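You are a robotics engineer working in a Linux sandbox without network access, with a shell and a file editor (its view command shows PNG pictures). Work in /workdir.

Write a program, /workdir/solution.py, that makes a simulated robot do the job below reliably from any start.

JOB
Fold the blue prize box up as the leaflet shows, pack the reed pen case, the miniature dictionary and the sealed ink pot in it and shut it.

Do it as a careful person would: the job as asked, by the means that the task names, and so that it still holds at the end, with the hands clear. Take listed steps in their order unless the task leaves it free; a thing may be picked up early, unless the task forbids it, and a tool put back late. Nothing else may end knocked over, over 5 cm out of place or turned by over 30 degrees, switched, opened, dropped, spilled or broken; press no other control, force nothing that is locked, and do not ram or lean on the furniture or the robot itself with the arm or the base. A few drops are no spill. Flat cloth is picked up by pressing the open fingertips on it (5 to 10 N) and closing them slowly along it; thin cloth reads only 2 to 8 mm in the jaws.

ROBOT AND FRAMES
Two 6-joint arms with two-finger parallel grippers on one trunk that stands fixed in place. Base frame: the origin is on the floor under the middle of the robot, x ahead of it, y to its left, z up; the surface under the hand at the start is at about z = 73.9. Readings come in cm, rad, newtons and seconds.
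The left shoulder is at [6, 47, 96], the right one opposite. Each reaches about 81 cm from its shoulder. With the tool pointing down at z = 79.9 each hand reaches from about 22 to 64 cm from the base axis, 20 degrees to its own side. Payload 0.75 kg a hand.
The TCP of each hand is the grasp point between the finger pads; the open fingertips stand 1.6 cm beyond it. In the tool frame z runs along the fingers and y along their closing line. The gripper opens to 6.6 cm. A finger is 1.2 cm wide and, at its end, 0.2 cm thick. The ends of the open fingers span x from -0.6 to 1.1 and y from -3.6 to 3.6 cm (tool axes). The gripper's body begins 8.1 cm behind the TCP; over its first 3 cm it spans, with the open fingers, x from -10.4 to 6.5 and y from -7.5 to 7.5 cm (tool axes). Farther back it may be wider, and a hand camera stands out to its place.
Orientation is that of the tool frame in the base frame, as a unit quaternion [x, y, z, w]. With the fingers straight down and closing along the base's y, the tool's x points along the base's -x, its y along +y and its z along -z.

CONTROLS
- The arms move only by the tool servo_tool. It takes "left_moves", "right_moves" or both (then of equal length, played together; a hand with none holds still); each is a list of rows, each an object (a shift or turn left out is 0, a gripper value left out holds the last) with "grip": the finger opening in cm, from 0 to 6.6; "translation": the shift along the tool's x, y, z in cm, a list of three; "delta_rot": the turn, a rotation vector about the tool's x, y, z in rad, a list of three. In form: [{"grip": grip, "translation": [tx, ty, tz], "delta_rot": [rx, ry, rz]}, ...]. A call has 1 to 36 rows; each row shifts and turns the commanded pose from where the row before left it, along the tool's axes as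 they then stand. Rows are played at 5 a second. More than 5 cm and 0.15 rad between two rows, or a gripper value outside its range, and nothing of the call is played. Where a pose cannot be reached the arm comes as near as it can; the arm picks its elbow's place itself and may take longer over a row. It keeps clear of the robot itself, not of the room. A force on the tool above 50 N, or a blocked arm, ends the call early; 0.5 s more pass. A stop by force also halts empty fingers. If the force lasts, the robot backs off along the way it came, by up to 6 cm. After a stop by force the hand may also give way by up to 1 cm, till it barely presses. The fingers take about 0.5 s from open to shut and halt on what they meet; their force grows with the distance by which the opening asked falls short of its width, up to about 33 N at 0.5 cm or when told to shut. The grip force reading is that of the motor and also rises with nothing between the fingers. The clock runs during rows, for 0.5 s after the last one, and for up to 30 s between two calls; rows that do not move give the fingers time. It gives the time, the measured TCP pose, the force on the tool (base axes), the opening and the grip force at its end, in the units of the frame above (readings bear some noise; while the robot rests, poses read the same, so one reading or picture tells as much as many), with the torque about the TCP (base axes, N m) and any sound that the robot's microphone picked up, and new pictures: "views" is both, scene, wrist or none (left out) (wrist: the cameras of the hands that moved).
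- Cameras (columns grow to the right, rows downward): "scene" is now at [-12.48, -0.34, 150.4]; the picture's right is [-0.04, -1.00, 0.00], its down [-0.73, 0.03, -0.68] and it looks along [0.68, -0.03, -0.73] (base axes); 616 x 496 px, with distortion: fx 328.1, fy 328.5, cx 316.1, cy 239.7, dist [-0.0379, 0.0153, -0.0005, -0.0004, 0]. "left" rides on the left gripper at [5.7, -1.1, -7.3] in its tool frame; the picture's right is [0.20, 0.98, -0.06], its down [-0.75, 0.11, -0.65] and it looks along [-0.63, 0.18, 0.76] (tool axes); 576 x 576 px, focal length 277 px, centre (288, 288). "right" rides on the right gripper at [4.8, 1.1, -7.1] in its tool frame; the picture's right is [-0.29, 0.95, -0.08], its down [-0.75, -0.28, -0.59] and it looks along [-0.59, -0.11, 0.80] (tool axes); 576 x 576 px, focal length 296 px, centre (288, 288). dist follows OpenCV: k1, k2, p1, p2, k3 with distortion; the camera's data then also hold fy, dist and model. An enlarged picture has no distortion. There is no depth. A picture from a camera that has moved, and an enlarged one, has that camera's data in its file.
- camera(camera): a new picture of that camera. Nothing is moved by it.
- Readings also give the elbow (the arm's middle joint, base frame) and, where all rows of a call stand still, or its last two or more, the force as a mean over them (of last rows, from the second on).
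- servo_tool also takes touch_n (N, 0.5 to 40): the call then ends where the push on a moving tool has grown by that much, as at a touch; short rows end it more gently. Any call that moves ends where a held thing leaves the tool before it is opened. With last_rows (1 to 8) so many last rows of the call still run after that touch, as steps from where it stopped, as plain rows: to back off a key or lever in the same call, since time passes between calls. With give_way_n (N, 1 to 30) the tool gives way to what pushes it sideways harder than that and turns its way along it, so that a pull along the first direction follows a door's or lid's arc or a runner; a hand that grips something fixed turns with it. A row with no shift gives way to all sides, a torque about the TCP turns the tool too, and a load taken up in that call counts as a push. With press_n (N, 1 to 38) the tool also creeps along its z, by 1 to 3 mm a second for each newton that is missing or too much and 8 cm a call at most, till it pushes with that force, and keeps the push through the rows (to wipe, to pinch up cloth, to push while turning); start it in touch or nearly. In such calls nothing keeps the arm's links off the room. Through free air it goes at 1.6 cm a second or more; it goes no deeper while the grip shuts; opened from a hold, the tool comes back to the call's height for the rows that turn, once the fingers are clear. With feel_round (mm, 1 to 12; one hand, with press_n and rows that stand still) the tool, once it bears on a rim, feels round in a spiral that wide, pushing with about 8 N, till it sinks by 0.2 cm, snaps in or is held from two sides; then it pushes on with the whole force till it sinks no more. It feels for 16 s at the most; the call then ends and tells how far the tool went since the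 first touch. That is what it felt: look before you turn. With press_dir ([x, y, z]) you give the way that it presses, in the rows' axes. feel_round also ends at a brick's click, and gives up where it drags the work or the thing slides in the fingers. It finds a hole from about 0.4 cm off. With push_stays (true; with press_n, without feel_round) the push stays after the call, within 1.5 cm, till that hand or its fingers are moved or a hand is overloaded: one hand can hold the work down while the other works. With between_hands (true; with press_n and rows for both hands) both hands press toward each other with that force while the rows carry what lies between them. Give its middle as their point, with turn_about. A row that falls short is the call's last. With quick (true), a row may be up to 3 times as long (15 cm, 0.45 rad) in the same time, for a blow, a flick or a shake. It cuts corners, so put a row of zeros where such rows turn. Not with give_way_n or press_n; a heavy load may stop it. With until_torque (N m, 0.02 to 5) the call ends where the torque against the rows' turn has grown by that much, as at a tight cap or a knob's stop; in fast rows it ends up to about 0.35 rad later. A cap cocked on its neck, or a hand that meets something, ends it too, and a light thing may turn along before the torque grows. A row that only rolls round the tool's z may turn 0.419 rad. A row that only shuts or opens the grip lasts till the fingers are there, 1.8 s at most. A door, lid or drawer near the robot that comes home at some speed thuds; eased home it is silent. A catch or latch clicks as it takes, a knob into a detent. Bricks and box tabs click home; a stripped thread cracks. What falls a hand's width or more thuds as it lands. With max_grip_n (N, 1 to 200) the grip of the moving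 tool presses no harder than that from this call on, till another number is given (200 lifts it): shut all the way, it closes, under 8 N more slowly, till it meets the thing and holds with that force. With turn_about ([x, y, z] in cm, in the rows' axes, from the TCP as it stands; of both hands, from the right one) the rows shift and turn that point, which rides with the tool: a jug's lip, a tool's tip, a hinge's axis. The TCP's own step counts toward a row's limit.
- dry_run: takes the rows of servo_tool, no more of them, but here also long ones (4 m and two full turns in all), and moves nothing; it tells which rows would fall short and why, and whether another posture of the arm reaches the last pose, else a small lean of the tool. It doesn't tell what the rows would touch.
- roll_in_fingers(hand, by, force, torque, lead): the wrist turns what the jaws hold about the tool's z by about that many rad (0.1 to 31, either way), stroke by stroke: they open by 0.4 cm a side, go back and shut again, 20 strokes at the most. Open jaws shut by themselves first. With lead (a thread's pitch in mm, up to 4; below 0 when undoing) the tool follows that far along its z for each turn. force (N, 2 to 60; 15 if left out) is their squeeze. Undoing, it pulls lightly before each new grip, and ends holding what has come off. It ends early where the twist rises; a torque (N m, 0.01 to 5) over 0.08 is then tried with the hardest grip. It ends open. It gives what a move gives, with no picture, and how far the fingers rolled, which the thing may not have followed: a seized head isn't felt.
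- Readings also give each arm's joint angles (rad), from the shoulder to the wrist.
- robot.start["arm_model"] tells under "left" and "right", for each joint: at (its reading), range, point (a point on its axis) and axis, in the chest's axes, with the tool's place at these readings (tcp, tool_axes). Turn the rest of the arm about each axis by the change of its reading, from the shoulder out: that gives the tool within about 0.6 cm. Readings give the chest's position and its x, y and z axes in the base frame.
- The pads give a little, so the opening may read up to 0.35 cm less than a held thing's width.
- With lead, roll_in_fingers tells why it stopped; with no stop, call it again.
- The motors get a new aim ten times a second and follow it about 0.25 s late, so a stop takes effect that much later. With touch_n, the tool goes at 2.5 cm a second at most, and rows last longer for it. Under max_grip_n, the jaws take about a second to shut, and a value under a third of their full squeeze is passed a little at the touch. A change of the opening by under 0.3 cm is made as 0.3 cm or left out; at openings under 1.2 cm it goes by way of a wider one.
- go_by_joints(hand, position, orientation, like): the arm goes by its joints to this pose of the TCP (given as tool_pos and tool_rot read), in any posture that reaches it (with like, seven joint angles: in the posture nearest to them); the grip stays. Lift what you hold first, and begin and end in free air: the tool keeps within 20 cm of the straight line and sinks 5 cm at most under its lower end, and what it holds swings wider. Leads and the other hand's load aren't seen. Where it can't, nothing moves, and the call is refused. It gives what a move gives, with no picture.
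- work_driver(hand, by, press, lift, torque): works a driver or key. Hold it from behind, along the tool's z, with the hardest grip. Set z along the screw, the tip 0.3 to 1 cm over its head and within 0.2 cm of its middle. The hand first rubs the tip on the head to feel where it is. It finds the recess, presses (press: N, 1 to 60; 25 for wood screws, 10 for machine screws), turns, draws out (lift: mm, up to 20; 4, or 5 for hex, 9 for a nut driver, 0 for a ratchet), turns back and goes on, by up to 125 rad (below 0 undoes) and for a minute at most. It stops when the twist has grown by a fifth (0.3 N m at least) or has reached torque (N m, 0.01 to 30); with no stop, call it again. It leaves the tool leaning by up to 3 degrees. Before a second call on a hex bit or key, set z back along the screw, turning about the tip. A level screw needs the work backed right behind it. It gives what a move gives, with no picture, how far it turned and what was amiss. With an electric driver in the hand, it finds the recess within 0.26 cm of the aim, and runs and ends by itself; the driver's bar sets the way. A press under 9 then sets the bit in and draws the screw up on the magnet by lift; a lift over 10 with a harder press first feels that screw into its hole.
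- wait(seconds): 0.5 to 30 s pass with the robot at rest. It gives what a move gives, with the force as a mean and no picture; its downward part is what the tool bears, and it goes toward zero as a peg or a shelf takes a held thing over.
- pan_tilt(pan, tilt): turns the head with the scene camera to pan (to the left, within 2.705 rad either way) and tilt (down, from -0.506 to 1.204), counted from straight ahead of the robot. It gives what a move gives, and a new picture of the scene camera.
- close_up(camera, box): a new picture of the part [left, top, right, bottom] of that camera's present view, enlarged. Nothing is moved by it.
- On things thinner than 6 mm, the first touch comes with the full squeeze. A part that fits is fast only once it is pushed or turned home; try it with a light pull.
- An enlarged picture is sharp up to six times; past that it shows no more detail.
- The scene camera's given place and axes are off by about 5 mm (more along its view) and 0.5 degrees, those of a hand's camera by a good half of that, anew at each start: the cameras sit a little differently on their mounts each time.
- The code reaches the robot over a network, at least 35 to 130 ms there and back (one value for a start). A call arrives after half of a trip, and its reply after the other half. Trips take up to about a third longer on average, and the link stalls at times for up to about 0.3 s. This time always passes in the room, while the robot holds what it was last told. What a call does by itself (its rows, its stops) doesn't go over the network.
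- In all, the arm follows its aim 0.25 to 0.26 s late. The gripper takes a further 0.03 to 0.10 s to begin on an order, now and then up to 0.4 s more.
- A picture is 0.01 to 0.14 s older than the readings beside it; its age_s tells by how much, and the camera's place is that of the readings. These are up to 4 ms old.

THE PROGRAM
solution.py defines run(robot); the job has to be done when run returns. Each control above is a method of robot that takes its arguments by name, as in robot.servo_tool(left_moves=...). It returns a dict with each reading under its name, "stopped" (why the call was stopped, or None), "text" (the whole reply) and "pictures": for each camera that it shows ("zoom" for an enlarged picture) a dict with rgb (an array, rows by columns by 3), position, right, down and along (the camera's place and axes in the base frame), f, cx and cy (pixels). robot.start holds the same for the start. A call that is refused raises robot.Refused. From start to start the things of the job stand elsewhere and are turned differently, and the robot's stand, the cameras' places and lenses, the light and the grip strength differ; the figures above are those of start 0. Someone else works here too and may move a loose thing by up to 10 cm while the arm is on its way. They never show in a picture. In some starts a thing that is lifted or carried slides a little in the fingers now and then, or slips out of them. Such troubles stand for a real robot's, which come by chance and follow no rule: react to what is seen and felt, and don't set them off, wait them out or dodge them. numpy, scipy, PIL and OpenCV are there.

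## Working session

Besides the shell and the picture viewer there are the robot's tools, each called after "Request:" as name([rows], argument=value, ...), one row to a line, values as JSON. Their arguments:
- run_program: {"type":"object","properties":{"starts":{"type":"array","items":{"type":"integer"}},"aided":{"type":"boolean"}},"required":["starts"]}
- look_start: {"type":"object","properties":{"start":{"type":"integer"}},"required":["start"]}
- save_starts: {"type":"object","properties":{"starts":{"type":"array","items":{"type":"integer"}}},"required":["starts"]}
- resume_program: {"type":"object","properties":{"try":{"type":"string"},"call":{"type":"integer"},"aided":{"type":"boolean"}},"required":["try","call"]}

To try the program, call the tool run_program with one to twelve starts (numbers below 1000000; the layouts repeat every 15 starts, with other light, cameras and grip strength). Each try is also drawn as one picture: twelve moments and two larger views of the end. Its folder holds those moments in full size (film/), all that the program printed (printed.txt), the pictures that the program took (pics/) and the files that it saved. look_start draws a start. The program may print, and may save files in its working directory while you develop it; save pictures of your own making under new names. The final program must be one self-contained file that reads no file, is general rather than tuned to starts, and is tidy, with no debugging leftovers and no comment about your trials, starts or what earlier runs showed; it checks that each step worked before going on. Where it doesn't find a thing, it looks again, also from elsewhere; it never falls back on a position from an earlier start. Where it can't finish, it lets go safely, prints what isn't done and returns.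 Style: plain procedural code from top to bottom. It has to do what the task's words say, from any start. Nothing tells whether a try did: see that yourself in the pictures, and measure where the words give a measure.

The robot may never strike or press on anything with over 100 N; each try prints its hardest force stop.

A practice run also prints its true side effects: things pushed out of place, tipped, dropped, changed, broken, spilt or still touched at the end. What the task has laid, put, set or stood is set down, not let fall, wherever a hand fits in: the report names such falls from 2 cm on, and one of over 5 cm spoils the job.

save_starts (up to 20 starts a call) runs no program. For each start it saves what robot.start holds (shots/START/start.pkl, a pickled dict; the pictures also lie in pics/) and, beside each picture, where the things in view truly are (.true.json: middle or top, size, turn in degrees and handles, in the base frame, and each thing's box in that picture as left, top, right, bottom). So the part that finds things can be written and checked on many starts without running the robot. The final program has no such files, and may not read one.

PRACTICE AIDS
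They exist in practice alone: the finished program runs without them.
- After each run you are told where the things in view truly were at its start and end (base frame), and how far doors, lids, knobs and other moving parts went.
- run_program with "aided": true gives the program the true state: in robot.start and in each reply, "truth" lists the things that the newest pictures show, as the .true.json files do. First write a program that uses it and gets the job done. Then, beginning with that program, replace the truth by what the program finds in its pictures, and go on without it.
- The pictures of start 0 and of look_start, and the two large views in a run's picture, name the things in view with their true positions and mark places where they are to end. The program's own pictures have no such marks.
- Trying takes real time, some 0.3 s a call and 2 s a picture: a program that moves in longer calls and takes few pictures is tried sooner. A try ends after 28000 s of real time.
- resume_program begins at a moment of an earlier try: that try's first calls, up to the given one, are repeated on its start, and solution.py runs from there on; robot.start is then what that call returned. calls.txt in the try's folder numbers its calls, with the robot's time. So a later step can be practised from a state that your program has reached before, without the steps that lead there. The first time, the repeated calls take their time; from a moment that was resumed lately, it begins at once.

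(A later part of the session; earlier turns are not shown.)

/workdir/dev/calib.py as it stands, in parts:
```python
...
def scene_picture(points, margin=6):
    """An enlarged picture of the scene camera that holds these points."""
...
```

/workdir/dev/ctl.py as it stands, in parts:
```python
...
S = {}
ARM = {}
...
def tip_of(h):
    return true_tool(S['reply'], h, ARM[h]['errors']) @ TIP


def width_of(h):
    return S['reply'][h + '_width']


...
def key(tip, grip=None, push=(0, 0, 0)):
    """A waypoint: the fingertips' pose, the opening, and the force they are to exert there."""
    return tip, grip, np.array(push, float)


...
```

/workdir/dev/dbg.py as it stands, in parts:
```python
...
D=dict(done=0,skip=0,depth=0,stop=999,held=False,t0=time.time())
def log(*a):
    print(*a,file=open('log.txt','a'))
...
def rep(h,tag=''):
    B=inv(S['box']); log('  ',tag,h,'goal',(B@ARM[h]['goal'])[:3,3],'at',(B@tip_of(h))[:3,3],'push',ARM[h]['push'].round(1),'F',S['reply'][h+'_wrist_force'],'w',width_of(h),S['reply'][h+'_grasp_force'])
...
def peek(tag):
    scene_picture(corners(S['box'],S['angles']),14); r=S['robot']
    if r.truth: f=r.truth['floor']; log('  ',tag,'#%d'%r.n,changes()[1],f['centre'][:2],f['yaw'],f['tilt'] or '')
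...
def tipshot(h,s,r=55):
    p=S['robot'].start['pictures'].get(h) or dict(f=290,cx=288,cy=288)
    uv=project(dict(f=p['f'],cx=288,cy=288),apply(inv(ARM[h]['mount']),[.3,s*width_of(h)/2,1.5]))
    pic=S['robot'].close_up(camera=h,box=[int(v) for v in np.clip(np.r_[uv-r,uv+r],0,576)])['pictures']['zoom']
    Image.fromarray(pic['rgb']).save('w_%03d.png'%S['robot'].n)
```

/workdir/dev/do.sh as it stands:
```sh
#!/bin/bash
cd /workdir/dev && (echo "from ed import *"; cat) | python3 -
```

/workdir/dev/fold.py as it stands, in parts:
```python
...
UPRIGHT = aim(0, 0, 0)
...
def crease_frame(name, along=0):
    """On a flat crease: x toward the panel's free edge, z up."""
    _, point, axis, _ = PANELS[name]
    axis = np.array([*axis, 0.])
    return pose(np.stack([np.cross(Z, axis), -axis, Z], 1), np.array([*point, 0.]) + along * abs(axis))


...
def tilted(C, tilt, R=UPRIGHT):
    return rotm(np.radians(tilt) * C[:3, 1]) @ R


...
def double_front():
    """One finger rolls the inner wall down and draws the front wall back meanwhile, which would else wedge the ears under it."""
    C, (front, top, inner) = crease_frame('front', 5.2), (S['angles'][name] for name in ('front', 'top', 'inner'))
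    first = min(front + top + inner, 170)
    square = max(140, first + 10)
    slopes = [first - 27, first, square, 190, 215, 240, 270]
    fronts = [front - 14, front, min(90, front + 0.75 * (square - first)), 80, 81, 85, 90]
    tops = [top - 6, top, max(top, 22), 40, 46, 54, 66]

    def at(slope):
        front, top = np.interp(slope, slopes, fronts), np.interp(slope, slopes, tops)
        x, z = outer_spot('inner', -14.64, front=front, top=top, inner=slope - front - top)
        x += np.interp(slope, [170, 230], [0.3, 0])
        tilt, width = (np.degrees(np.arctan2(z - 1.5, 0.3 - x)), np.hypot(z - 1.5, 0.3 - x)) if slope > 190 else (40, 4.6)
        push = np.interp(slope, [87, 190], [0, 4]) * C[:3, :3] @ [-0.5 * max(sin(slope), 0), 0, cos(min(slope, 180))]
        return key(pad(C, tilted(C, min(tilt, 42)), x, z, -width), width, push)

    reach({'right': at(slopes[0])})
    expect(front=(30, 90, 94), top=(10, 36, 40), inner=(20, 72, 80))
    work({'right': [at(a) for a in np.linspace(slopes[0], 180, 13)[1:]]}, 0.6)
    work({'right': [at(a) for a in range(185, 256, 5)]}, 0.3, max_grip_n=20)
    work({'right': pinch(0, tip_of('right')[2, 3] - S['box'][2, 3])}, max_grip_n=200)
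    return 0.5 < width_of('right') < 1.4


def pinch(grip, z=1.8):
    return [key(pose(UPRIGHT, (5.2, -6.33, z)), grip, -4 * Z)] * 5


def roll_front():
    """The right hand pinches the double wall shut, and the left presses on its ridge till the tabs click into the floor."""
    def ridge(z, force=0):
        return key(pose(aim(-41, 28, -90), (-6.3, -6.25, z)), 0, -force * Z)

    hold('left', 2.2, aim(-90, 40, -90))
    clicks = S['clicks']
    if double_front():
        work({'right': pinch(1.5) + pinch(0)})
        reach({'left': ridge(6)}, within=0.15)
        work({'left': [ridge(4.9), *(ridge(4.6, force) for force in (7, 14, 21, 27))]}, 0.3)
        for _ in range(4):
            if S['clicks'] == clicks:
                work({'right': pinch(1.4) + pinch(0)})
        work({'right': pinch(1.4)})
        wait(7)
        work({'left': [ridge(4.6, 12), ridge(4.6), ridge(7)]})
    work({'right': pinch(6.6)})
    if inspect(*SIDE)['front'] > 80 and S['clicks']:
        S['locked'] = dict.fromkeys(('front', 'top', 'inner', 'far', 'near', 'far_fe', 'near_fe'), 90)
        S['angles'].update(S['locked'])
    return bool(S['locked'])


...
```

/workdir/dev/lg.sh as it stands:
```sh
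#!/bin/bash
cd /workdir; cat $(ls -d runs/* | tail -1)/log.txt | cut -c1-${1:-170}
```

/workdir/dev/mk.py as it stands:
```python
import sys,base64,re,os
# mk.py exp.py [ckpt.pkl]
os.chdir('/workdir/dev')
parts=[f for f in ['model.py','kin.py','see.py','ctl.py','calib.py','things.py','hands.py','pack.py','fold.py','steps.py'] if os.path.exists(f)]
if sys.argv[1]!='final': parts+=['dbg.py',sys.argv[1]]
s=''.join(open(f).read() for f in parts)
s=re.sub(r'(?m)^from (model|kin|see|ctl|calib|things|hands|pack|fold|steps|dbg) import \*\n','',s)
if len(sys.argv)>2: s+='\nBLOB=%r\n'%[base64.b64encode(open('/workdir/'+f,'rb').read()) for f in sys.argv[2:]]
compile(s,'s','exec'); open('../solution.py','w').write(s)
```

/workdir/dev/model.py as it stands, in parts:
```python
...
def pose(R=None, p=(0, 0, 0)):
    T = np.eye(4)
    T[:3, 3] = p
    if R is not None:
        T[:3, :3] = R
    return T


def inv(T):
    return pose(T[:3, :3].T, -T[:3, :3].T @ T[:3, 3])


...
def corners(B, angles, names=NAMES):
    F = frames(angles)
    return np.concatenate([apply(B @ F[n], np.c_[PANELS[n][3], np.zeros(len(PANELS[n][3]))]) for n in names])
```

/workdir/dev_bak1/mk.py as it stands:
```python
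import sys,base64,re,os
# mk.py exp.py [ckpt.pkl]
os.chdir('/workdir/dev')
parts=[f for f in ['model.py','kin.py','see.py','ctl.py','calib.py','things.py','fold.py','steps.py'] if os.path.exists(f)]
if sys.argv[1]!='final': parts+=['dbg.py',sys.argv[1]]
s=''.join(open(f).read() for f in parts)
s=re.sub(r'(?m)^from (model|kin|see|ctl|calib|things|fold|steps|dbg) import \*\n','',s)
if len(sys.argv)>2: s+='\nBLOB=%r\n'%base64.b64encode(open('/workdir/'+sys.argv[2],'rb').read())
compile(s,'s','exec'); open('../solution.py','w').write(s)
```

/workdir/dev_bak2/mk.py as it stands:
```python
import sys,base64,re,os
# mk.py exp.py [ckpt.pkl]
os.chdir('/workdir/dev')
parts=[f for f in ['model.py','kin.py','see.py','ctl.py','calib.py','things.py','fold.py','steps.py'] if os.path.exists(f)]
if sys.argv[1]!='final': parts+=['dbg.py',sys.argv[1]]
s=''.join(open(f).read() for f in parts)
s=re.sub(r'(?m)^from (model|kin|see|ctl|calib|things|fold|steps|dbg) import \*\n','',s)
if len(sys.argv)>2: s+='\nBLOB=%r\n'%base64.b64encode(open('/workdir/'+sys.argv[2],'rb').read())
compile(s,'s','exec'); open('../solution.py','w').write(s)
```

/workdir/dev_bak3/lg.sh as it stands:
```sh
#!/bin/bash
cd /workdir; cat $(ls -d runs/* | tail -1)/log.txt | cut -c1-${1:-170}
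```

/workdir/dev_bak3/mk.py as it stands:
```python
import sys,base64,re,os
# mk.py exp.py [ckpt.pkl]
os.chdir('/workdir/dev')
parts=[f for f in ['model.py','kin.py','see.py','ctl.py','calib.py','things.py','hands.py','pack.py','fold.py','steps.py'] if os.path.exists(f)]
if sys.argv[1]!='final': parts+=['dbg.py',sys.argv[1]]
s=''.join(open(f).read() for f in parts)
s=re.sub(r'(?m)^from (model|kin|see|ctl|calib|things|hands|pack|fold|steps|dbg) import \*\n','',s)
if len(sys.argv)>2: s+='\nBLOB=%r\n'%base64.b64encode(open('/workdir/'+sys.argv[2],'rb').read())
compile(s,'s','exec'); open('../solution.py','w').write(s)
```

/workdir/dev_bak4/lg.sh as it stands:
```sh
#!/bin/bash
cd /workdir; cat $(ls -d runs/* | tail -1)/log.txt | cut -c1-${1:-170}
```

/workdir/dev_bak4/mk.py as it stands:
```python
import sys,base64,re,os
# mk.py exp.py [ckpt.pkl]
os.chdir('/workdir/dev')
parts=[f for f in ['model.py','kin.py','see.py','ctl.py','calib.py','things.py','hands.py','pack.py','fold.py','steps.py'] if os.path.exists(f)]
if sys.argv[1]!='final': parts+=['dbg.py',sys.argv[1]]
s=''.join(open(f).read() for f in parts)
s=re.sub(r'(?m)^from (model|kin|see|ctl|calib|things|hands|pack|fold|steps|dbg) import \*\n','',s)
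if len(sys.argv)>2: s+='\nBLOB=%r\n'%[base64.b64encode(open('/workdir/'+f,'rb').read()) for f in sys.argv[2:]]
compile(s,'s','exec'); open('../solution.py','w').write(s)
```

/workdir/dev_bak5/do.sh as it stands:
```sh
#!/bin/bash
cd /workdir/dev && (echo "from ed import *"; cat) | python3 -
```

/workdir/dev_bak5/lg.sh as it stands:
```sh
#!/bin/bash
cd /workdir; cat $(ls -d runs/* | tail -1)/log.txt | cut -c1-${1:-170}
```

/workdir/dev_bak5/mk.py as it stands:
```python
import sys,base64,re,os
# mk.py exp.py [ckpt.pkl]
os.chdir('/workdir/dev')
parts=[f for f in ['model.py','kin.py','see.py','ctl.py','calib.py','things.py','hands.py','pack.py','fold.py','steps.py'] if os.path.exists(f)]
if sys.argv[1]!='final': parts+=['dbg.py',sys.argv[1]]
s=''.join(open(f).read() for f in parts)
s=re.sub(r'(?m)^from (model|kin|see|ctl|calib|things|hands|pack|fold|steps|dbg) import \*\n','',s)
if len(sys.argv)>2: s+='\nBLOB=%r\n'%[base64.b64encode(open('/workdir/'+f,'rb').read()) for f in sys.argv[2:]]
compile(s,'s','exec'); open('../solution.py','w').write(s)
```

```bash
cd /workdir && for s in 65 68 69 62; do python3 dev/sm.py 078_start$s 17 18; done; sed -n '/== 18/,$p' runs/078_start68/log.txt | head -40; sed -n 278,296p runs/078_start68/calls.txt
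```

```text
##### 078_start65
17 raise_front #206 | far_be=84 | d1.3 top=15 | (far_fe=98 front=91 inner=11 near_fe=95 top=48) | far_fe=86 front=52 inner=2 near_fe=85 top=26
18 roll_front #239 | [242 469s] stopped in row 13 (right hand): the held thing left the tool | inner=32 near=90 near_fe=87 top=55 EST top 51/55 inner 36/32 near 83/90 | FAILED roll_front
18 roll_front #247 | EST near 83/90 | EST near 83/90 | EST near 83/90 | EST near 83/90 | [257 501s] stopped in row 18 (right hand): the held thing left the tool | inner=49 EST inner 52/49 near 83/90 | FAILED roll_front
18 roll_front #262 | EST near 83/90 | EST near 83/90 | EST near 83/90 | EST near 83/90 | [274 532s] stopped in row 16 (right hand): the held thing left the tool | [275 534s] stopped in row 3 (right hand): the held thing left the tool | EST inner 52/49 near 83/90 | FAILED roll_front
18 roll_front #280 | EST near 83/90 | far=86 EST near 83/90 | EST near 83/90 | EST near 83/90 | [292 567s] stopped in row 18 (right hand): the held thing left the tool | EST inner 52/49 near 83/90 | FAILED roll_front
18 roll_front #297 | EST near 83/90 | EST near 83/90 | EST near 83/90 | EST near 83/90 | EST inner 52/49 near 83/89 | FAILED roll_front
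18 roll_front #313 | EST near 83/89 | EST near 83/89 | EST near 83/89 | EST near 83/89 | EST inner 52/49 near 83/89 | FAILED roll_front | let_go widths 0.0 6.58
##### 078_start68
17 raise_front #245 | far_be=88 | d1.4 top=16 | (far_fe=96 front=91 inner=11 near_fe=95 top=46) | far_fe=88 front=52 inner=2 near_fe=87 top=25
18 roll_front #277 | [282 533s] stopped in row 16 (right hand): the held thing left the tool | CHECK 285 {'hands': -0.1} | inner=46 near=86 top=46 EST top 50/46 inner 42/46 | FAILED roll_front
18 roll_front #287 | [300 566s] stopped in row 18 (right hand): the held thing left the tool | EST top 52/46 inner 42/47 | FAILED roll_front
18 roll_front #305 | [315 598s] stopped in row 18 (right hand): the held thing left the tool | inner=48 EST top 53/46 inner 43/48 | FAILED roll_front
18 roll_front #320 | [330 630s] stopped in row 18 (right hand): the held thing left the tool | inner=50 EST top 51/46 inner 46/50 | FAILED roll_front
18 roll_front #335 | [345 661s] stopped in row 18 (right hand): the held thing left the tool | EST top 50/46 inner 47/51 | FAILED roll_front
18 roll_front #350 | [360 692s] stopped in row 18 (right hand): the held thing left the tool | CHECK 362 {'hands': -0.1} | EST top 51/46 inner 47/51 | FAILED roll_front | let_go widths 0.0 6.59
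##### 078_start69
17 raise_front #212 | far_be=86 | d1.9 top=15 | (far_fe=100 front=91 inner=11 near_fe=97 top=49) | far_fe=89 front=52 inner=2 near_fe=84 top=26
18 roll_front #244 | inner=46 near=89 near_fe=86 top=46 EST inner 43/46 near 82/89 | FAILED roll_front
18 roll_front #251 | EST near 82/89 | EST near 82/89 | EST near 82/89 | EST near 82/89 | [261 494s] stopped in row 18 (right hand): the held thing left the tool | EST top 50/46 inner 42/46 near 82/89 | FAILED roll_front
18 roll_front #266 | EST near 82/89 | EST near 82/89 | EST near 82/89 | EST near 82/89 | EST top 49/46 inner 44/47 near 82/89 | FAILED roll_front
18 roll_front #280 | EST near 82/89 | EST near 82/89 | EST near 82/89 | EST near 82/89 | [291 552s] stopped in row 18 (right hand): the held thing left the tool | inner=49 EST near 82/89 | FAILED roll_front
18 roll_front #296 | EST near 82/89 | EST near 82/89 | EST near 82/89 | EST near 82/89 | [306 583s] stopped in row 18 (right hand): the held thing left the tool | EST near 82/89 | FAILED roll_front
18 roll_front #311 | EST near 82/89 | EST near 82/89 | EST near 82/89 | EST near 82/89 | inner=52 EST near 82/89 | FAILED roll_front | let_go widths 0.0 6.6
##### 078_start62
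17 raise_front #254 | far_be=84 | d1.8 top=14 | (far_fe=114 front=93 inner=10 near_fe=105 top=44) | far_fe=88 front=53 inner=2 near_fe=86 top=24 EST top 31/24 inner -4/2
18 roll_front #286 | inner=31 top=54 EST inner 34/31 | FAILED roll_front
18 roll_front #293 | [306 558s] stopped in row 4 (right hand): the held thing left the tool | [312 569s] heard: click, click | (far=90 far_fe=90 front=91 inner=87 near=90 near_fe=90 top=94) | d0.4 EST near 79/90
== 18 roll_front  #277 t518 real 461
   [282 533s] stopped in row 16 (right hand): the held thing left the tool; the commanded pose is now the measured one
   CHECK 285 {'hands': -0.1}
   look #287 d0.1 s0.83 (40.9 -7.7 -0.2) inner=46 near=86 top=46  EST top 50/46 inner 42/46
   FAILED roll_front 
== 18 roll_front  #287 t544 real 485
   look #288 d0.0 s0.81 (40.9 -7.7 -0.2)   
   look #290 d0.0 s0.79 (40.9 -7.7 -0.2)   
   look #293 d0.0 s0.77 (40.9 -7.7 -0.2)   
   look #295 d0.1 s0.75 (40.8 -7.6 -0.2)   
   [300 566s] stopped in row 18 (right hand): the held thing left the tool; the commanded pose is now the measured one
   look #305 d0.2 s0.82 (40.8 -7.4 0.1)   EST top 52/46 inner 42/47
   FAILED roll_front 
== 18 roll_front  #305 t577 real 515
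   look #306 d0.0 s0.81 (40.8 -7.5 0.2)   
   look #308 d0.0 s0.78 (40.8 -7.4 0.2)   
   look #310 d0.0 s0.76 (40.8 -7.4 0.2)   
   look #312 d0.1 s0.76 (40.8 -7.4 0.1)   
   [315 598s] stopped in row 18 (right hand): the held thing left the tool; the commanded pose is now the measured one
   look #320 d0.1 s0.83 (40.8 -7.3 0.3) inner=48  EST top 53/46 inner 43/48
   FAILED roll_front 
== 18 roll_front  #320 t608 real 545
   look #321 d0.0 s0.82 (40.8 -7.3 0.3)   
   look #323 d0.0 s0.79 (40.8 -7.3 0.4)   
   look #325 d0.0 s0.78 (40.8 -7.3 0.4)   
   look #327 d0.1 s0.78 (40.8 -7.3 0.4)   
   [330 630s] stopped in row 18 (right hand): the held thing left the tool; the commanded pose is now the measured one
   look #335 d0.2 s0.83 (40.7 -7.1 1.0) inner=50  EST top 51/46 inner 46/50
   FAILED roll_front 
== 18 roll_front  #335 t641 real 575
   look #336 d0.0 s0.82 (40.7 -7.1 1.0)   
   look #338 d0.0 s0.81 (40.7 -7.1 1.0)   
   look #340 d0.0 s0.79 (40.7 -7.1 1.0)   
   look #342 d0.1 s0.79 (40.7 -7.0 1.0)   
   [345 661s] stopped in row 18 (right hand): the held thing left the tool; the commanded pose is now the measured one
   look #350 d0.3 s0.82 (40.8 -6.8 1.7)   EST top 50/46 inner 47/51
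   FAILED roll_front 
== 18 roll_front  #350 t672 real 605
   look #351 d0.0 s0.82 (40.8 -6.8 1.7)   
   look #353 d0.0 s0.81 (40.8 -6.8 1.7)   
278 522.0 s servo_tool
279 522.8 s servo_tool
280 523.6 s servo_tool
281 528.2 s servo_tool
282 532.8 s servo_tool
283 533.6 s servo_tool
284 535.4 s servo_tool
285 537.1 s servo_tool
286 543.7 s servo_tool
287 543.9 s close_up
288 544.3 s close_up
289 547.9 s servo_tool
290 548.0 s close_up
291 549.6 s servo_tool
292 550.5 s servo_tool
293 550.8 s close_up
294 553.0 s servo_tool
295 553.1 s close_up
296 557.2 s servo_tool
```

```bash
cd /workdir && sed -n '/^def roll_front/,/^def raise_back/p' dev_bak5/fold.py; cat dev/model.py | head -80
```

```text
def roll_front():
    """Rolls the inner wall over the ears, pinches the double wall and rocks it till the tabs click into the floor."""
    hold('left', 2.2, aim(-90, 40, -90))
    C, (front, top, inner) = crease_frame('front'), (S['angles'][name] for name in ('front', 'top', 'inner'))
    first = min(front + top + inner, 170)
    slopes = [first - 27, *(first + (190 - first) * np.array([0, 0.37, 0.77, 1])), 238, 270]
    tables = [front - 14, front, 70, 83, 86, 88, 90], [top - 6, *(top + (42 - top) * np.array([0, 0.31, 0.72, 1])), 54, 70]

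    def at(slope):
        front, top = (np.interp(slope, slopes, table) for table in tables)
        x, z = outer_spot('inner', -14.74, front=front, top=top, inner=slope - front - top)
        x += np.interp(slope, [170, 230], [0.3, 0])
        tilt, width = (np.degrees(np.arctan2(z - 1.5, 0.2 - x)), np.hypot(z - 1.5, 0.2 - x)) if slope > 190 else (40, 4.6)
        push = np.interp(slope, [87, 190], [0, 4]) * C[:3, :3] @ [-0.5 * max(sin(slope), 0), 0, cos(min(slope, 180))]
        return key(pad(C, tilted(C, tilt), x, z, -width), width, push)

    def pinch(tilt, grip):
        return key(pose(tilted(C, tilt), (0, -6.33, z)), grip, -4 * Z)

    reach({'right': at(slopes[0])})
    expect(front=(30, 90, 94), top=(10, 36, 40), inner=(20, 72, 76))
    work({'right': [at(a) for a in np.linspace(slopes[0], 180, 13)[1:]]}, 0.6)
    work({'right': [at(a) for a in range(185, 256, 5)]}, 0.3, max_grip_n=20)
    z = tip_of('right')[2, 3] - S['box'][2, 3]
    work({'right': [pinch(6, 0)] * 5}, max_grip_n=200)
    aside('left')
    rock, clicks = [pinch(a, 0) for a in range(5, -10, -1)], S['clicks']
    work({'right': rock})
    for _ in range(6):
        work({'right': [pinch(-9, 1.4)] * 3 + [pinch(6, 1.4)] * 2 + [pinch(6, 0)] * 4 + rock})
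        if S['clicks'] > clicks:
            break
    work({'right': [pinch(0, 6.6)] * 4})
    if inspect('right')['front'] < 80:
        return False
    tray = dict.fromkeys(('front', 'top', 'inner', 'far', 'near', 'far_fe', 'near_fe'), 90)
    S['angles'].update(tray)
    hold('right', -6.1, aim(90, 0, 180), 28, 4.32)
    wait(7)
    inspect('right')
    S['locked'] = tray if S['clicks'] else {}
    return bool(S['locked'])


def raise_back():
import re
from itertools import product

import cv2
import numpy as np
from scipy.ndimage import binary_opening, maximum_filter
from scipy.optimize import least_squares
from scipy.spatial.transform import Rotation as Rot

X, Y, Z = np.eye(3)


# ---------------------------------------------------------------- poses

def rotm(w):
    return cv2.Rodrigues(np.asarray(w, float))[0]


def rotv(R):
    return Rot.from_matrix(R).as_rotvec()


def rz(a):
    c, s = np.cos(a), np.sin(a)
    return np.array([[c, -s, 0], [s, c, 0], [0, 0, 1.]])


def ry(a):
    c, s = np.cos(a), np.sin(a)
    return np.array([[c, 0, s], [0, 1., 0], [-s, 0, c]])


def pose(R=None, p=(0, 0, 0)):
    T = np.eye(4)
    T[:3, 3] = p
    if R is not None:
        T[:3, :3] = R
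    return T


def inv(T):
    return pose(T[:3, :3].T, -T[:3, :3].T @ T[:3, 3])


def apply(T, P):
    return np.asarray(P, float) @ T[:3, :3].T + T[:3, 3]


def nudge(x):
    return pose(rotm(x[3:6]), x[:3])


def gap(A, B):
    return np.r_[A[:3, 3] - B[:3, 3], rotv(A[:3, :3] @ B[:3, :3].T)]


def unit(v):
    return v / (np.linalg.norm(v, axis=-1, keepdims=True) + 1e-12)


def yaw_of(T):
    return np.degrees(np.arctan2(T[1, 0], T[0, 0]))


def sin(deg):
    return np.sin(np.radians(deg))


def cos(deg):
    return np.cos(np.radians(deg))


# ---------------------------------------------------------------- the box
# Box frame: origin in the middle of the floor's card, x to the far side, y to the lid, z up.

HALF = 0.15


def mirrored(half):
    return half + [(-u, v) for u, v in half[::-1]]
```

```bash
cd /workdir && cat > dev/e2.py <<'E'
D.update(steps=1,maxfail=1,held=True)
_df=double_front
def double_front():
    ok=_df(); rep('right','pinched %s'%ok); peek('pinched'); return True
_pinch=pinch
_w3=work
def work(p,*a,**o):
    _w3(p,*a,**o)
    if D['done']==18 and len(p.get('right',[]))==10: rep('right'); peek('relax')
    if D['done']==18 and len(p.get('left',[]))==5: rep('left'); peek('ridge')
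E
python3 dev/mk.py e2.py runs/078_start{65,68,69,62}/ck_17_*.pkl; ls runs/078_start{65,68,69,62}/ck_17_*.pkl
```

```text
runs/078_start62/ck_17_286.pkl
runs/078_start65/ck_17_239.pkl
runs/078_start68/ck_17_277.pkl
runs/078_start69/ck_17_244.pkl
```

Request:
resume_program(try="078_start68", call=277, aided=true)

```text
start 68: the program ran to its end; ended at 570 s after 25 calls; force stops 0; side effects: none; picture: runs/079_start68/film.png
truly, at the start (base frame, cm): blue prize box middle [47.6, -10.0, 73.1], turned 17.0 degrees; reed pen case middle [47.5, 34.0, 74.1], turned -17.0 degrees; blue prize box inside top [47.5, -9.8, 73.3], turned 17.0 degrees; miniature dictionary middle [66.7, -18.4, 74.4], turned -54.0 degrees; sealed ink pot middle [54.6, -28.8, 74.6], turned -79.0 degrees; blue prize box left front ear middle [39.8, -21.7, 73.1], turned to -0.0 degrees (shut 90.0, open 0.0); blue prize box left side middle [37.2, -13.1, 73.1], turned to 0.0 degrees (shut 90.0, open 0.0); blue prize box front wall middle [50.1, -18.4, 73.1], turned to -0.0 degrees (shut 90.0, open 0.0); blue prize box wall top middle [50.8, -20.8, 73.1], turned to -0.0 degrees (shut 90.0, open 0.0); blue prize box inner wall middle [51.5, -23.2, 73.1], turned to 0.0 degrees (shut 90.0, open 0.0); blue prize box left back ear middle [34.7, -4.7, 73.1], turned to 0.0 degrees (shut 90.0, open 0.0); blue prize box left lid wing middle [33.2, 3.9, 73.1], turned to 0.0 degrees (shut 90.0, open 0.0); blue prize box lid flap middle [40.5, 14.0, 73.1], turned to 0.0 degrees (shut 90.0, open 0.0); blue prize box back wall middle [45.1, -1.5, 73.1], turned to -0.0 degrees (shut 90.0, open 0.0); blue prize box right front ear middle [60.5, -15.6, 73.1], turned to -0.0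 degrees (shut 90.0, open 0.0); blue prize box lid middle [42.7, 6.4, 73.1], turned to -0.0 degrees (shut 90.0, open 0.0)
truly, at the end (base frame, cm): blue prize box middle [41.4, -7.5, 73.2], turned -2.0 degrees; reed pen case middle [47.5, 34.0, 74.1], turned -17.0 degrees; blue prize box inside top [41.4, -7.3, 73.3], turned -2.0 degrees; miniature dictionary middle [52.1, -36.9, 74.4], turned -90.0 degrees; sealed ink pot middle [42.6, -37.2, 74.6], turned -86.0 degrees; blue prize box lid flap middle [42.3, 17.5, 73.1], turned to 0.0 degrees (shut 90.0, open 0.0); blue prize box lid middle [42.0, 9.7, 73.2], turned to 0.0 degrees (shut 90.0, open 0.0); blue prize box wall top middle [41.2, -13.8, 77.5], turned to 89.1 degrees (shut 90.0, open 0.0); blue prize box left lid wing middle [32.2, 10.3, 73.2], turned to 0.1 degrees (shut 90.0, open 0.0); blue prize box front wall middle [41.2, -14.1, 75.3], turned to 89.3 degrees (shut 90.0, open 0.0); blue prize box left front ear middle [35.2, -13.6, 75.3], turned to 89.5 degrees (shut 90.0, open 0.0); blue prize box inner wall middle [41.2, -13.4, 75.3], turned to 89.9 degrees (shut 90.0, open 0.0); blue prize box right lid wing middle [51.8, 9.6, 73.2], turned to 0.0 degrees (shut 90.0, open 0.0); blue prize box back wall middle [41.7, 1.4, 73.2], turned to -0.0 degrees (shut 90.0, open 0.0); blue prize box left back ear middle [35.4, -0.8, 75.3], turned to 87.1 degrees (shut 90.0, open 0.0); blue prize box left side middle [32.8, -7.2, 75.3], turned to 89.1 degrees (shut 90.0, open 0.0)
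truly, parts that move: blue prize box left front ear turns from 90 (shut) to 0 (open) degrees: -0 at the start, -22.8 to 147.6 on the way, 89.5 at the end; blue prize box left side turns from 90 (shut) to 0 (open) degrees: 0 at the start, 0 to 144.1 on the way, 89.1 at the end; blue prize box front wall turns from 90 (shut) to 0 (open) degrees: -0 at the start, -0.1 to 91.1 on the way, 89.3 at the end; blue prize box wall top turns from 90 (shut) to 0 (open) degrees: -0 at the start, -0 to 89.1 on the way, 89.1 at the end; blue prize box inner wall turns from 90 (shut) to 0 (open) degrees: 0 at the start, -1.1 to 111.4 on the way, 89.9 at the end; blue prize box left back ear turns from 90 (shut) to 0 (open) degrees: 0 at the start, -22.8 to 147.3 on the way, 87.1 at the end; blue prize box left lid wing turns from 90 (shut) to 0 (open) degrees: 0 at the start, 0 to 0.1 on the way, 0.1 at the end; blue prize box lid flap turns from 90 (shut) to 0 (open) degrees: 0 at the start, 0 to 0 on the way, 0 at the end
```

```bash
cd /workdir && dev/lg.sh
```

```text
== 18 roll_front  #277 t518 real 375
   pinched False right goal [ 5.2  -6.33  1.64] at [ 5.21 -6.17  1.75] push [ 0.  0. -4.] F [-6.6, -6.5, 8.4] w 1.44 27.8
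   pinched #284 far=88 far_be=88 far_fe=90 front=90 inner=89 near=88 near_be=87 near_fe=90 top=78 [41.5, -8.0] 0.0 
    right goal [ 5.2  -6.33  1.8 ] at [ 5.24 -6.38  1.8 ] push [ 0.  0. -4.] F [0.6, -0.3, 3.0] w 0.86 17.5
   relax #286 inner=111 top=69 [41.5, -8.0] 0.0 
    left goal [-6.3  -6.25  4.6 ] at [-6.08 -5.55  4.47] push [  0.   0. -27.] F [11.2, -25.9, 30.6] w 0.0 21.0
   ridge #293 inner=106 top=74 [41.4, -7.6] -1.0 
   [294 550s] heard: click, click
    right goal [ 5.2  -6.33  1.8 ] at [ 5.14 -6.15  1.85] push [ 0.  0. -4.] F [-4.6, -2.6, -0.9] w 0.86 26.6
   relax #295 inner=92 top=89 [41.5, -7.6] -2.0 
   held #298 inner=90 [41.5, -7.5] -2.0 
   look #302 d0.7 s0.73 (40.8 -7.1 -2.0)   
```

Request:
resume_program(try="078_start65", call=239, aided=true)

```text
start 65: the program ran to its end; ended at 517 s after 30 calls; force stops 0; side effects: none; picture: runs/080_start65/film.png
truly, at the start (base frame, cm): blue prize box middle [46.7, -11.1, 74.7], turned 5.0 degrees; reed pen case middle [50.6, 27.3, 75.7], turned -39.0 degrees; blue prize box inside top [46.7, -10.9, 74.9], turned 5.0 degrees; miniature dictionary middle [51.7, -36.5, 75.8], turned -123.0 degrees; sealed ink pot middle [39.5, -40.1, 76.2], turned -124.0 degrees; blue prize box left lid wing middle [35.3, 5.4, 74.7], turned to 0.0 degrees (shut 90.0, open 0.0); blue prize box left back ear middle [35.1, -3.3, 74.7], turned to 0.0 degrees (shut 90.0, open 0.0); blue prize box lid middle [45.1, 6.0, 74.7], turned to -0.0 degrees (shut 90.0, open 0.0); blue prize box back wall middle [45.9, -2.3, 74.7], turned to -0.0 degrees (shut 90.0, open 0.0); blue prize box lid flap middle [44.4, 13.8, 74.7], turned to 0.0 degrees (shut 90.0, open 0.0); blue prize box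 left side middle [35.9, -12.1, 74.7], turned to 0.0 degrees (shut 90.0, open 0.0); blue prize box right lid wing middle [54.8, 7.1, 74.7], turned to 0.0 degrees (shut 90.0, open 0.0); blue prize box right back ear middle [56.6, -1.4, 74.7], turned to 0.0 degrees (shut 90.0, open 0.0); blue prize box inner wall middle [47.9, -24.8, 74.7], turned to 0.0 degrees (shut 90.0, open 0.0); blue prize box left front ear middle [36.7, -21.1, 74.7], turned to -0.0 degrees (shut 90.0, open 0.0); blue prize box wall top middle [47.7, -22.3, 74.7], turned to -0.0 degrees (shut 90.0, open 0.0)
truly, at the end (base frame, cm): blue prize box middle [38.8, -7.2, 74.7], turned 0.0 degrees; reed pen case middle [50.6, 27.3, 75.7], turned -39.0 degrees; blue prize box inside top [38.8, -7.0, 74.9], turned 0.0 degrees; miniature dictionary middle [51.7, -36.5, 75.8], turned -123.0 degrees; sealed ink pot middle [39.5, -40.1, 76.2], turned -124.0 degrees; blue prize box lid flap middle [38.7, 17.8, 74.7], turned to -0.0 degrees (shut 90.0, open 0.0); blue prize box wall top middle [38.9, -16.4, 78.5], turned to 55.3 degrees (shut 90.0, open 0.0); blue prize box inner wall middle [38.9, -14.6, 80.0], turned to 37.2 degrees (shut 90.0, open 0.0); blue prize box front wall middle [38.9, -15.2, 76.5], turned to 52.2 degrees (shut 90.0, open 0.0); blue prize box lid middle [38.8, 9.9, 74.7], turned to 0.0 degrees (shut 90.0, open 0.0); blue prize box left front ear middle [32.9, -13.7, 76.9], turned to 87.2 degrees (shut 90.0, open 0.0); blue prize box left lid wing middle [29.0, 10.2, 74.7], turned to 0.0 degrees (shut 90.0, open 0.0); blue prize box right front ear middle [45.0, -13.7, 77.1], turned to 86.4 degrees (shut 90.0, open 0.0); blue prize box right lid wing middle [48.6, 10.2, 74.7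], turned to 0.0 degrees (shut 90.0, open 0.0); blue prize box back wall middle [38.8, 1.6, 74.7], turned to -0.0 degrees (shut 90.0, open 0.0); blue prize box left side middle [30.2, -7.2, 76.9], turned to 90.0 degrees (shut 90.0, open 0.0)
truly, parts that move: blue prize box left lid wing turns from 90 (shut) to 0 (open) degrees: 0 at the start, 0 to 0 on the way, 0 at the end; blue prize box left back ear turns from 90 (shut) to 0 (open) degrees: 0 at the start, -53.4 to 143.3 on the way, 84.5 at the end; blue prize box lid turns from 90 (shut) to 0 (open) degrees: -0 at the start, -0.1 to 0.1 on the way, 0 at the end; blue prize box back wall turns from 90 (shut) to 0 (open) degrees: -0 at the start, -0.3 to 0.1 on the way, -0 at the end; blue prize box lid flap turns from 90 (shut) to 0 (open) degrees: 0 at the start, 0 to 0 on the way, -0 at the end; blue prize box left side turns from 90 (shut) to 0 (open) degrees: 0 at the start, -0.1 to 152.9 on the way, 90 at the end; blue prize box right lid wing turns from 90 (shut) to 0 (open) degrees: 0 at the start, 0 to 0 on the way, 0 at the end; blue prize box right back ear turns from 90 (shut) to 0 (open) degrees: 0 at the start, -24.7 to 143.3 on the way, 84.4 at the end
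failed roll_front  268
```

```bash
cd /workdir && dev/lg.sh
```

```text
== 18 roll_front  #239 t457 real 312
   pinched False right goal [ 5.2  -6.33  1.89] at [ 5.18 -5.9   2.06] push [ 0.  0. -4.] F [-6.3, -4.8, 11.0] w 1.73 32.8
   pinched #244 far=90 far_be=84 far_fe=90 front=88 inner=62 near=90 near_be=84 near_fe=90 top=96 [38.8, -7.2] 1.0 
    right goal [ 5.2  -6.33  1.8 ] at [ 5.18 -5.9   2.07] push [ 0.  0. -4.] F [-4.8, -2.6, 12.7] w 1.72 32.8
   relax #246  [38.8, -7.2] 1.0 
    left goal [-6.3  -6.25  4.6 ] at [-6.24 -5.77  4.57] push [  0.   0. -27.] F [6.0, -15.6, 30.8] w 0.0 24.4
   ridge #253 inner=66 top=93 [38.8, -7.1] 0.0 
    right goal [ 5.2  -6.33  1.8 ] at [ 5.1  -5.76  2.07] push [ 0.  0. -4.] F [3.0, 1.2, 4.0] w 1.72 33.7
   relax #255  [38.8, -7.1] 0.0 
    right goal [ 5.2  -6.33  1.8 ] at [ 5.1  -5.76  2.1 ] push [ 0.  0. -4.] F [1.1, 2.2, 2.7] w 1.72 33.0
   relax #257  [38.8, -7.0] 0.0 
    right goal [ 5.2  -6.33  1.8 ] at [ 5.1  -5.76  2.1 ] push [ 0.  0. -4.] F [1.7, 1.0, 3.0] w 1.7 32.5
   relax #259  [38.8, -7.0] 0.0 
    right goal [ 5.2  -6.33  1.8 ] at [ 5.1  -5.74  2.1 ] push [ 0.  0. -4.] F [3.9, 4.1, 5.9] w 1.7 33.4
   relax #261  [38.8, -7.0] 0.0 
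   held #264  [38.8, -7.0] 0.0 
   look #268 d0.1 s0.80 (39.3 -7.9 -0.5) far_fe=86 front=52 inner=37 near_fe=87 top=55  EST top 51/55 inner 42/37 near 83/90
   FAILED roll_front 
   failed #269  [38.8, -7.2] 0.0 
```

```bash
cd /workdir && dev/do.sh <<'E'
sub('fold.py','''    work({'right': pinch(0, tip_of('right')[2, 3] - S['box'][2, 3])}, max_grip_n=200)
    return 0.5 < width_of('right') < 1.4


def pinch(grip, z=1.8):
    return [key(pose(UPRIGHT, (5.2, -6.33, z)), grip, -4 * Z)] * 5
''','''    work({'right': pinch(0, z=tip_of('right')[2, 3] - S['box'][2, 3])}, max_grip_n=200)


def pinch(grip, rock=0, z=1.8):
    return [key(pose(tilted(crease_frame('front'), tilt), (5.2, -6.33, z)), grip, -4 * Z) for tilt in np.linspace(0, rock, 5)]


def flatten_front():
    """Pinches the double wall shut; where the tabs drag on the floor, rocking the hand lifts them."""
    for _ in range(4):
        work({'right': pinch(width_of('right') + 0.6) + pinch(0)})
        if width_of('right') < 1.15:
            return width_of('right') > 0.5
        work({'right': pinch(0, 14)})
    return False
''')
sub('fold.py','''    if double_front():
        work({'right': pinch(1.5) + pinch(0)})
''','''    double_front()
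    if flatten_front():
''')
E
cat > dev/e2.py <<'E'
D.update(steps=1,maxfail=1,held=True)
_w3=work
def work(p,*a,**o):
    _w3(p,*a,**o)
    if D['done']==18 and len(p.get('right',[])) in (5,10): peek('w %.2f'%width_of('right'))
    if D['done']==18 and len(p.get('left',[]))==5: rep('left'); peek('ridge')
E
python3 dev/mk.py e2.py runs/078_start{65,68,69,62}/ck_17_*.pkl
```

```text
(no output)
```

Request:
resume_program(try="078_start65", call=239, aided=true)

```text
start 65: the program ran to its end; ended at 512 s after 27 calls; force stops 0; side effects: none; picture: runs/081_start65/film.png
truly, at the start (base frame, cm): blue prize box middle [46.7, -11.1, 74.7], turned 5.0 degrees; reed pen case middle [50.6, 27.3, 75.7], turned -39.0 degrees; blue prize box inside top [46.7, -10.9, 74.9], turned 5.0 degrees; miniature dictionary middle [51.7, -36.5, 75.8], turned -123.0 degrees; sealed ink pot middle [39.5, -40.1, 76.2], turned -124.0 degrees; blue prize box left lid wing middle [35.3, 5.4, 74.7], turned to 0.0 degrees (shut 90.0, open 0.0); blue prize box left back ear middle [35.1, -3.3, 74.7], turned to 0.0 degrees (shut 90.0, open 0.0); blue prize box lid middle [45.1, 6.0, 74.7], turned to -0.0 degrees (shut 90.0, open 0.0); blue prize box back wall middle [45.9, -2.3, 74.7], turned to -0.0 degrees (shut 90.0, open 0.0); blue prize box lid flap middle [44.4, 13.8, 74.7], turned to 0.0 degrees (shut 90.0, open 0.0); blue prize box left side middle [35.9, -12.1, 74.7], turned to 0.0 degrees (shut 90.0, open 0.0); blue prize box right lid wing middle [54.8, 7.1, 74.7], turned to 0.0 degrees (shut 90.0, open 0.0); blue prize box right back ear middle [56.6, -1.4, 74.7], turned to 0.0 degrees (shut 90.0, open 0.0); blue prize box inner wall middle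 [47.9, -24.8, 74.7], turned to 0.0 degrees (shut 90.0, open 0.0); blue prize box left front ear middle [36.7, -21.1, 74.7], turned to -0.0 degrees (shut 90.0, open 0.0); blue prize box wall top middle [47.7, -22.3, 74.7], turned to -0.0 degrees (shut 90.0, open 0.0)
truly, at the end (base frame, cm): blue prize box middle [38.8, -7.0, 74.7], turned -1.0 degrees; reed pen case middle [50.6, 27.3, 75.7], turned -39.0 degrees; blue prize box inside top [38.8, -6.8, 74.9], turned -1.0 degrees; miniature dictionary middle [51.7, -36.5, 75.8], turned -123.0 degrees; sealed ink pot middle [39.5, -40.1, 76.2], turned -124.0 degrees; blue prize box lid flap middle [39.2, 18.0, 74.7], turned to -0.0 degrees (shut 90.0, open 0.0); blue prize box wall top middle [38.7, -13.4, 79.0], turned to 92.8 degrees (shut 90.0, open 0.0); blue prize box lid middle [39.1, 10.1, 74.7], turned to 0.0 degrees (shut 90.0, open 0.0); blue prize box front wall middle [38.7, -13.7, 76.9], turned to 89.3 degrees (shut 90.0, open 0.0); blue prize box left lid wing middle [29.3, 10.5, 74.7], turned to 0.0 degrees (shut 90.0, open 0.0); blue prize box left front ear middle [32.7, -13.3, 76.9], turned to 89.5 degrees (shut 90.0, open 0.0); blue prize box inner wall middle [38.7, -13.0, 76.9], turned to 86.3 degrees (shut 90.0, open 0.0); blue prize box right front ear middle [44.6, -13.5, 76.9], turned to 89.5 degrees (shut 90.0, open 0.0); blue prize box right lid wing middle [48.9, 10.2, 74.7], turned to 0.0 degrees (shut 90.0, open 0.0); blue prize box back wall middle [38.9, 1.8, 74.7], turned to -0.0 degrees (shut 90.0, open 0.0); blue prize box left back ear middle [32.7, -0.4, 76.9], turned to 84.4 degrees (shut 90.0, open 0.0)
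truly, parts that move: blue prize box left lid wing turns from 90 (shut) to 0 (open) degrees: 0 at the start, 0 to 0 on the way, 0 at the end; blue prize box left back ear turns from 90 (shut) to 0 (open) degrees: 0 at the start, 0 to 84.5 on the way, 84.4 at the end; blue prize box lid turns from 90 (shut) to 0 (open) degrees: -0 at the start, -0.1 to -0 on the way, 0 at the end; blue prize box back wall turns from 90 (shut) to 0 (open) degrees: -0 at the start, -0 to 0.1 on the way, -0 at the end; blue prize box lid flap turns from 90 (shut) to 0 (open) degrees: 0 at the start, 0 to 0 on the way, -0 at the end; blue prize box left side turns from 90 (shut) to 0 (open) degrees: 0 at the start, 0 to 90.1 on the way, 90 at the end; blue prize box right lid wing turns from 90 (shut) to 0 (open) degrees: 0 at the start, 0 to 0 on the way, 0 at the end; blue prize box right back ear turns from 90 (shut) to 0 (open) degrees: 0 at the start, 0 to 84.3 on the way, 84.3 at the end
```

```bash
cd /workdir && dev/lg.sh; for s in 60 72; do python3 dev/sm.py 078_start$s 7 10 | cut -c1-260; ls runs/078_start$s/ck_09*; done
```

```text
== 18 roll_front  #239 t457 real 0
   w 1.78 #244 far=90 far_be=84 far_fe=90 front=88 inner=61 near=90 near_be=84 near_fe=90 top=97 [38.8, -7.2] 1.0 
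   w 1.79 #246 inner=68 top=92 [38.7, -7.2] 0.0 
   w 1.18 #248 inner=116 top=59 [38.7, -7.2] 0.0 
   w 0.82 #250 front=90 inner=111 top=69 [38.7, -7.2] 0.0 
    left goal [-6.3  -6.25  4.6 ] at [-6.14 -5.7   4.82] push [  0.   0. -27.] F [8.9, -27.9, 32.3] w 0.0 24.5
   ridge #255  [38.7, -7.1] 0.0 
   [256 492s] heard: click, click
   w 0.84 #257 inner=87 top=94 [38.8, -7.0] -1.0 
   w 1.44 #259  [38.8, -7.0] -1.0 
   held #261  [38.8, -7.0] -1.0 
   w 6.58 #264  [38.8, -7.0] -1.0 
   look #266 d0.4 s0.72 (39.3 -7.7 -1.6)   
##### 078_start60
7 slide_box #85 | d0.5
9 start_fold near #122 | near=20
10 start_fold far #142 | FAILED start_fold far
10 start_fold far #160 | d0.5 | FAILED start_fold far
10 start_fold far #179 | d0.5 | FAILED start_fold far
10 start_fold far #194 | d0.4 | FAILED start_fold far
10 start_fold far #209 | d0.4 | FAILED start_fold far
10 start_fold far #227 | FAILED start_fold far | let_go widths 6.56 4.82
runs/078_start60/ck_09_142.pkl
##### 078_start72
7 slide_box #71 | d2.5 | FAILED slide_box
7 slide_box #80 | d0.4
9 start_fold near #116 | near=17
10 start_fold far #134 | d0.7 | FAILED start_fold far
10 start_fold far #153 | d0.6 | FAILED start_fold far
10 start_fold far #171 | d0.5 | FAILED start_fold far
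10 start_fold far #191 | d0.5 | FAILED start_fold far
10 start_fold far #207 | d0.5 | d0.4 | FAILED start_fold far
10 start_fold far #233 | d0.5 | FAILED start_fold far | let_go widths 6.6 3.6
runs/078_start72/ck_09_134.pkl
```

```bash
cd /workdir; cat > dev/e2.py <<'E'
D.update(steps=1,maxfail=2,held=True)
_w3=work
def work(p,*a,**o):
    if o.get('max_grip_n') and len(p['right'])>2:
        for k in p['right']: work({'right':[k]},*a,**o)
        return
    _w3(p,*a,**o)
    if ARM['right']['push'].any():
        h='right'; B=inv(S['box']); T=B@tip_of(h); G=B@ARM[h]['goal']; r=S['reply']
        tilt=lambda T:np.degrees(np.arcsin(T[2,1]))
        scene_picture(corners(S['box'],S['angles']),14); t=S['robot'].truth
        log('#%d'%S['robot'].n,o.get('max_grip_n'),'tilt %.1f/%.1f'%(tilt(G),tilt(T)),'goal',G[:3,3],'at',T[:3,3],'F',r[h+'_wrist_force'],'M',r[h+'_ft_torque'],'w',width_of(h),r[h+'_grasp_force'],'far',t['far']['now'],t['floor']['centre'][:2])
        tipshot(h,np.sign(T[0,1]),45)
E
python3 dev/mk.py e2.py runs/078_start{60,72}/ck_09_*.pkl
```

```text
(no output)
```

Request:
resume_program(try="078_start60", call=142, aided=true)

```text
start 60: the program ran to its end; ended at 302 s after 86 calls; force stops 0; side effects: none; picture: runs/082_start60/film.png
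truly, at the start (base frame, cm): blue prize box middle [42.5, -12.3, 74.0], turned 2.0 degrees; reed pen case middle [42.8, 24.4, 75.0], turned -2.0 degrees; blue prize box inside top [42.5, -12.2, 74.2], turned 2.0 degrees; miniature dictionary middle [56.5, -37.8, 75.1], turned -62.0 degrees; sealed ink pot middle [36.2, -35.0, 75.5], turned -133.0 degrees; blue prize box left lid wing middle [32.1, 4.7, 74.0], turned to 0.0 degrees (shut 90.0, open 0.0); blue prize box inner wall middle [43.0, -26.1, 74.0], turned to 0.0 degrees (shut 90.0, open 0.0); blue prize box left back ear middle [31.4, -3.9, 74.0], turned to 0.0 degrees (shut 90.0, open 0.0); blue prize box wall top middle [42.9, -23.6, 74.0], turned to -0.0 degrees (shut 90.0, open 0.0); blue prize box front wall middle [42.8, -21.2, 74.0], turned to -0.0 degrees (shut 90.0, open 0.0); blue prize box left front ear middle [32.0, -21.7, 74.0], turned to -0.0 degrees (shut 90.0, open 0.0); blue prize box lid middle [41.9, 4.8, 74.0], turned to -0.0 degrees (shut 90.0, open 0.0); blue prize box back wall middle [42.2, -3.5, 74.0], turned to -0.0 degrees (shut 90.0, open 0.0); blue prize box lid flap middle [41.7, 12.6, 74.0], turned to 0.0 degrees (shut 90.0, open 0.0); blue prize box left side middle [31.7, -12.7, 74.0], turned to 0.0 degrees (shut 90.0, open 0.0); blue prize box right front ear middle [53.6, -21.0, 74.0], turned to -0.0 degrees (shut 90.0, open 0.0)
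truly, at the end (base frame, cm): blue prize box middle [38.5, -9.9, 74.0], turned -3.0 degrees; reed pen case middle [43.2, 30.3, 75.0], turned 0.0 degrees; blue prize box inside top [38.5, -9.7, 74.2], turned -3.0 degrees; miniature dictionary middle [56.5, -37.8, 75.1], turned -62.0 degrees; sealed ink pot middle [40.4, -38.1, 75.5], turned -179.0 degrees; blue prize box inner wall middle [37.8, -23.6, 74.0], turned to -0.0 degrees (shut 90.0, open 0.0); blue prize box wall top middle [38.0, -21.2, 74.0], turned to -0.0 degrees (shut 90.0, open 0.0); blue prize box front wall middle [38.1, -18.7, 74.0], turned to 0.1 degrees (shut 90.0, open 0.0); blue prize box left front ear middle [27.4, -18.3, 74.7], turned to 0.0 degrees (shut 90.0, open 0.0); blue prize box right front ear middle [48.9, -19.4, 74.0], turned to 0.0 degrees (shut 90.0, open 0.0); blue prize box left side middle [27.9, -9.3, 74.7], turned to 19.6 degrees (shut 90.0, open 0.0); blue prize box right side middle [49.3, -10.4, 74.0], turned to 0.0 degrees (shut 90.0, open 0.0); blue prize box back wall middle [39.0, -1.0, 74.0], turned to -0.0 degrees (shut 90.0, open 0.0); blue prize box left back ear middle [28.3, -0.6, 74.7], turned to 0.0 degrees (shut 90.0, open 0.0); blue prize box right back ear middle [49.8, -1.7, 74.0], turned to 0.0 degrees (shut 90.0, open 0.0); blue prize box lid middle [39.4, 7.2, 74.0], turned to 0.0 degrees (shut 90.0, open 0.0)
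truly, parts that move: blue prize box left lid wing turns from 90 (shut) to 0 (open) degrees: 0 at the start, 0 to 0 on the way, 0 at the end; blue prize box inner wall turns from 90 (shut) to 0 (open) degrees: 0 at the start, 0 to 0 on the way, -0 at the end; blue prize box left back ear turns from 90 (shut) to 0 (open) degrees: 0 at the start, 0 to 0 on the way, 0 at the end; blue prize box wall top turns from 90 (shut) to 0 (open) degrees: -0 at the start, -0 to -0 on the way, -0 at the end; blue prize box front wall turns from 90 (shut) to 0 (open) degrees: -0 at the start, -0 to 0.1 on the way, 0.1 at the end; blue prize box left front ear turns from 90 (shut) to 0 (open) degrees: -0 at the start, -0 to -0 on the way, 0 at the end; blue prize box lid turns from 90 (shut) to 0 (open) degrees: -0 at the start, -0 to -0 on the way, 0 at the end; blue prize box back wall turns from 90 (shut) to 0 (open) degrees: -0 at the start, -0 to -0 on the way, -0 at the end
failed start_fold far 186
failed start_fold far 227
```

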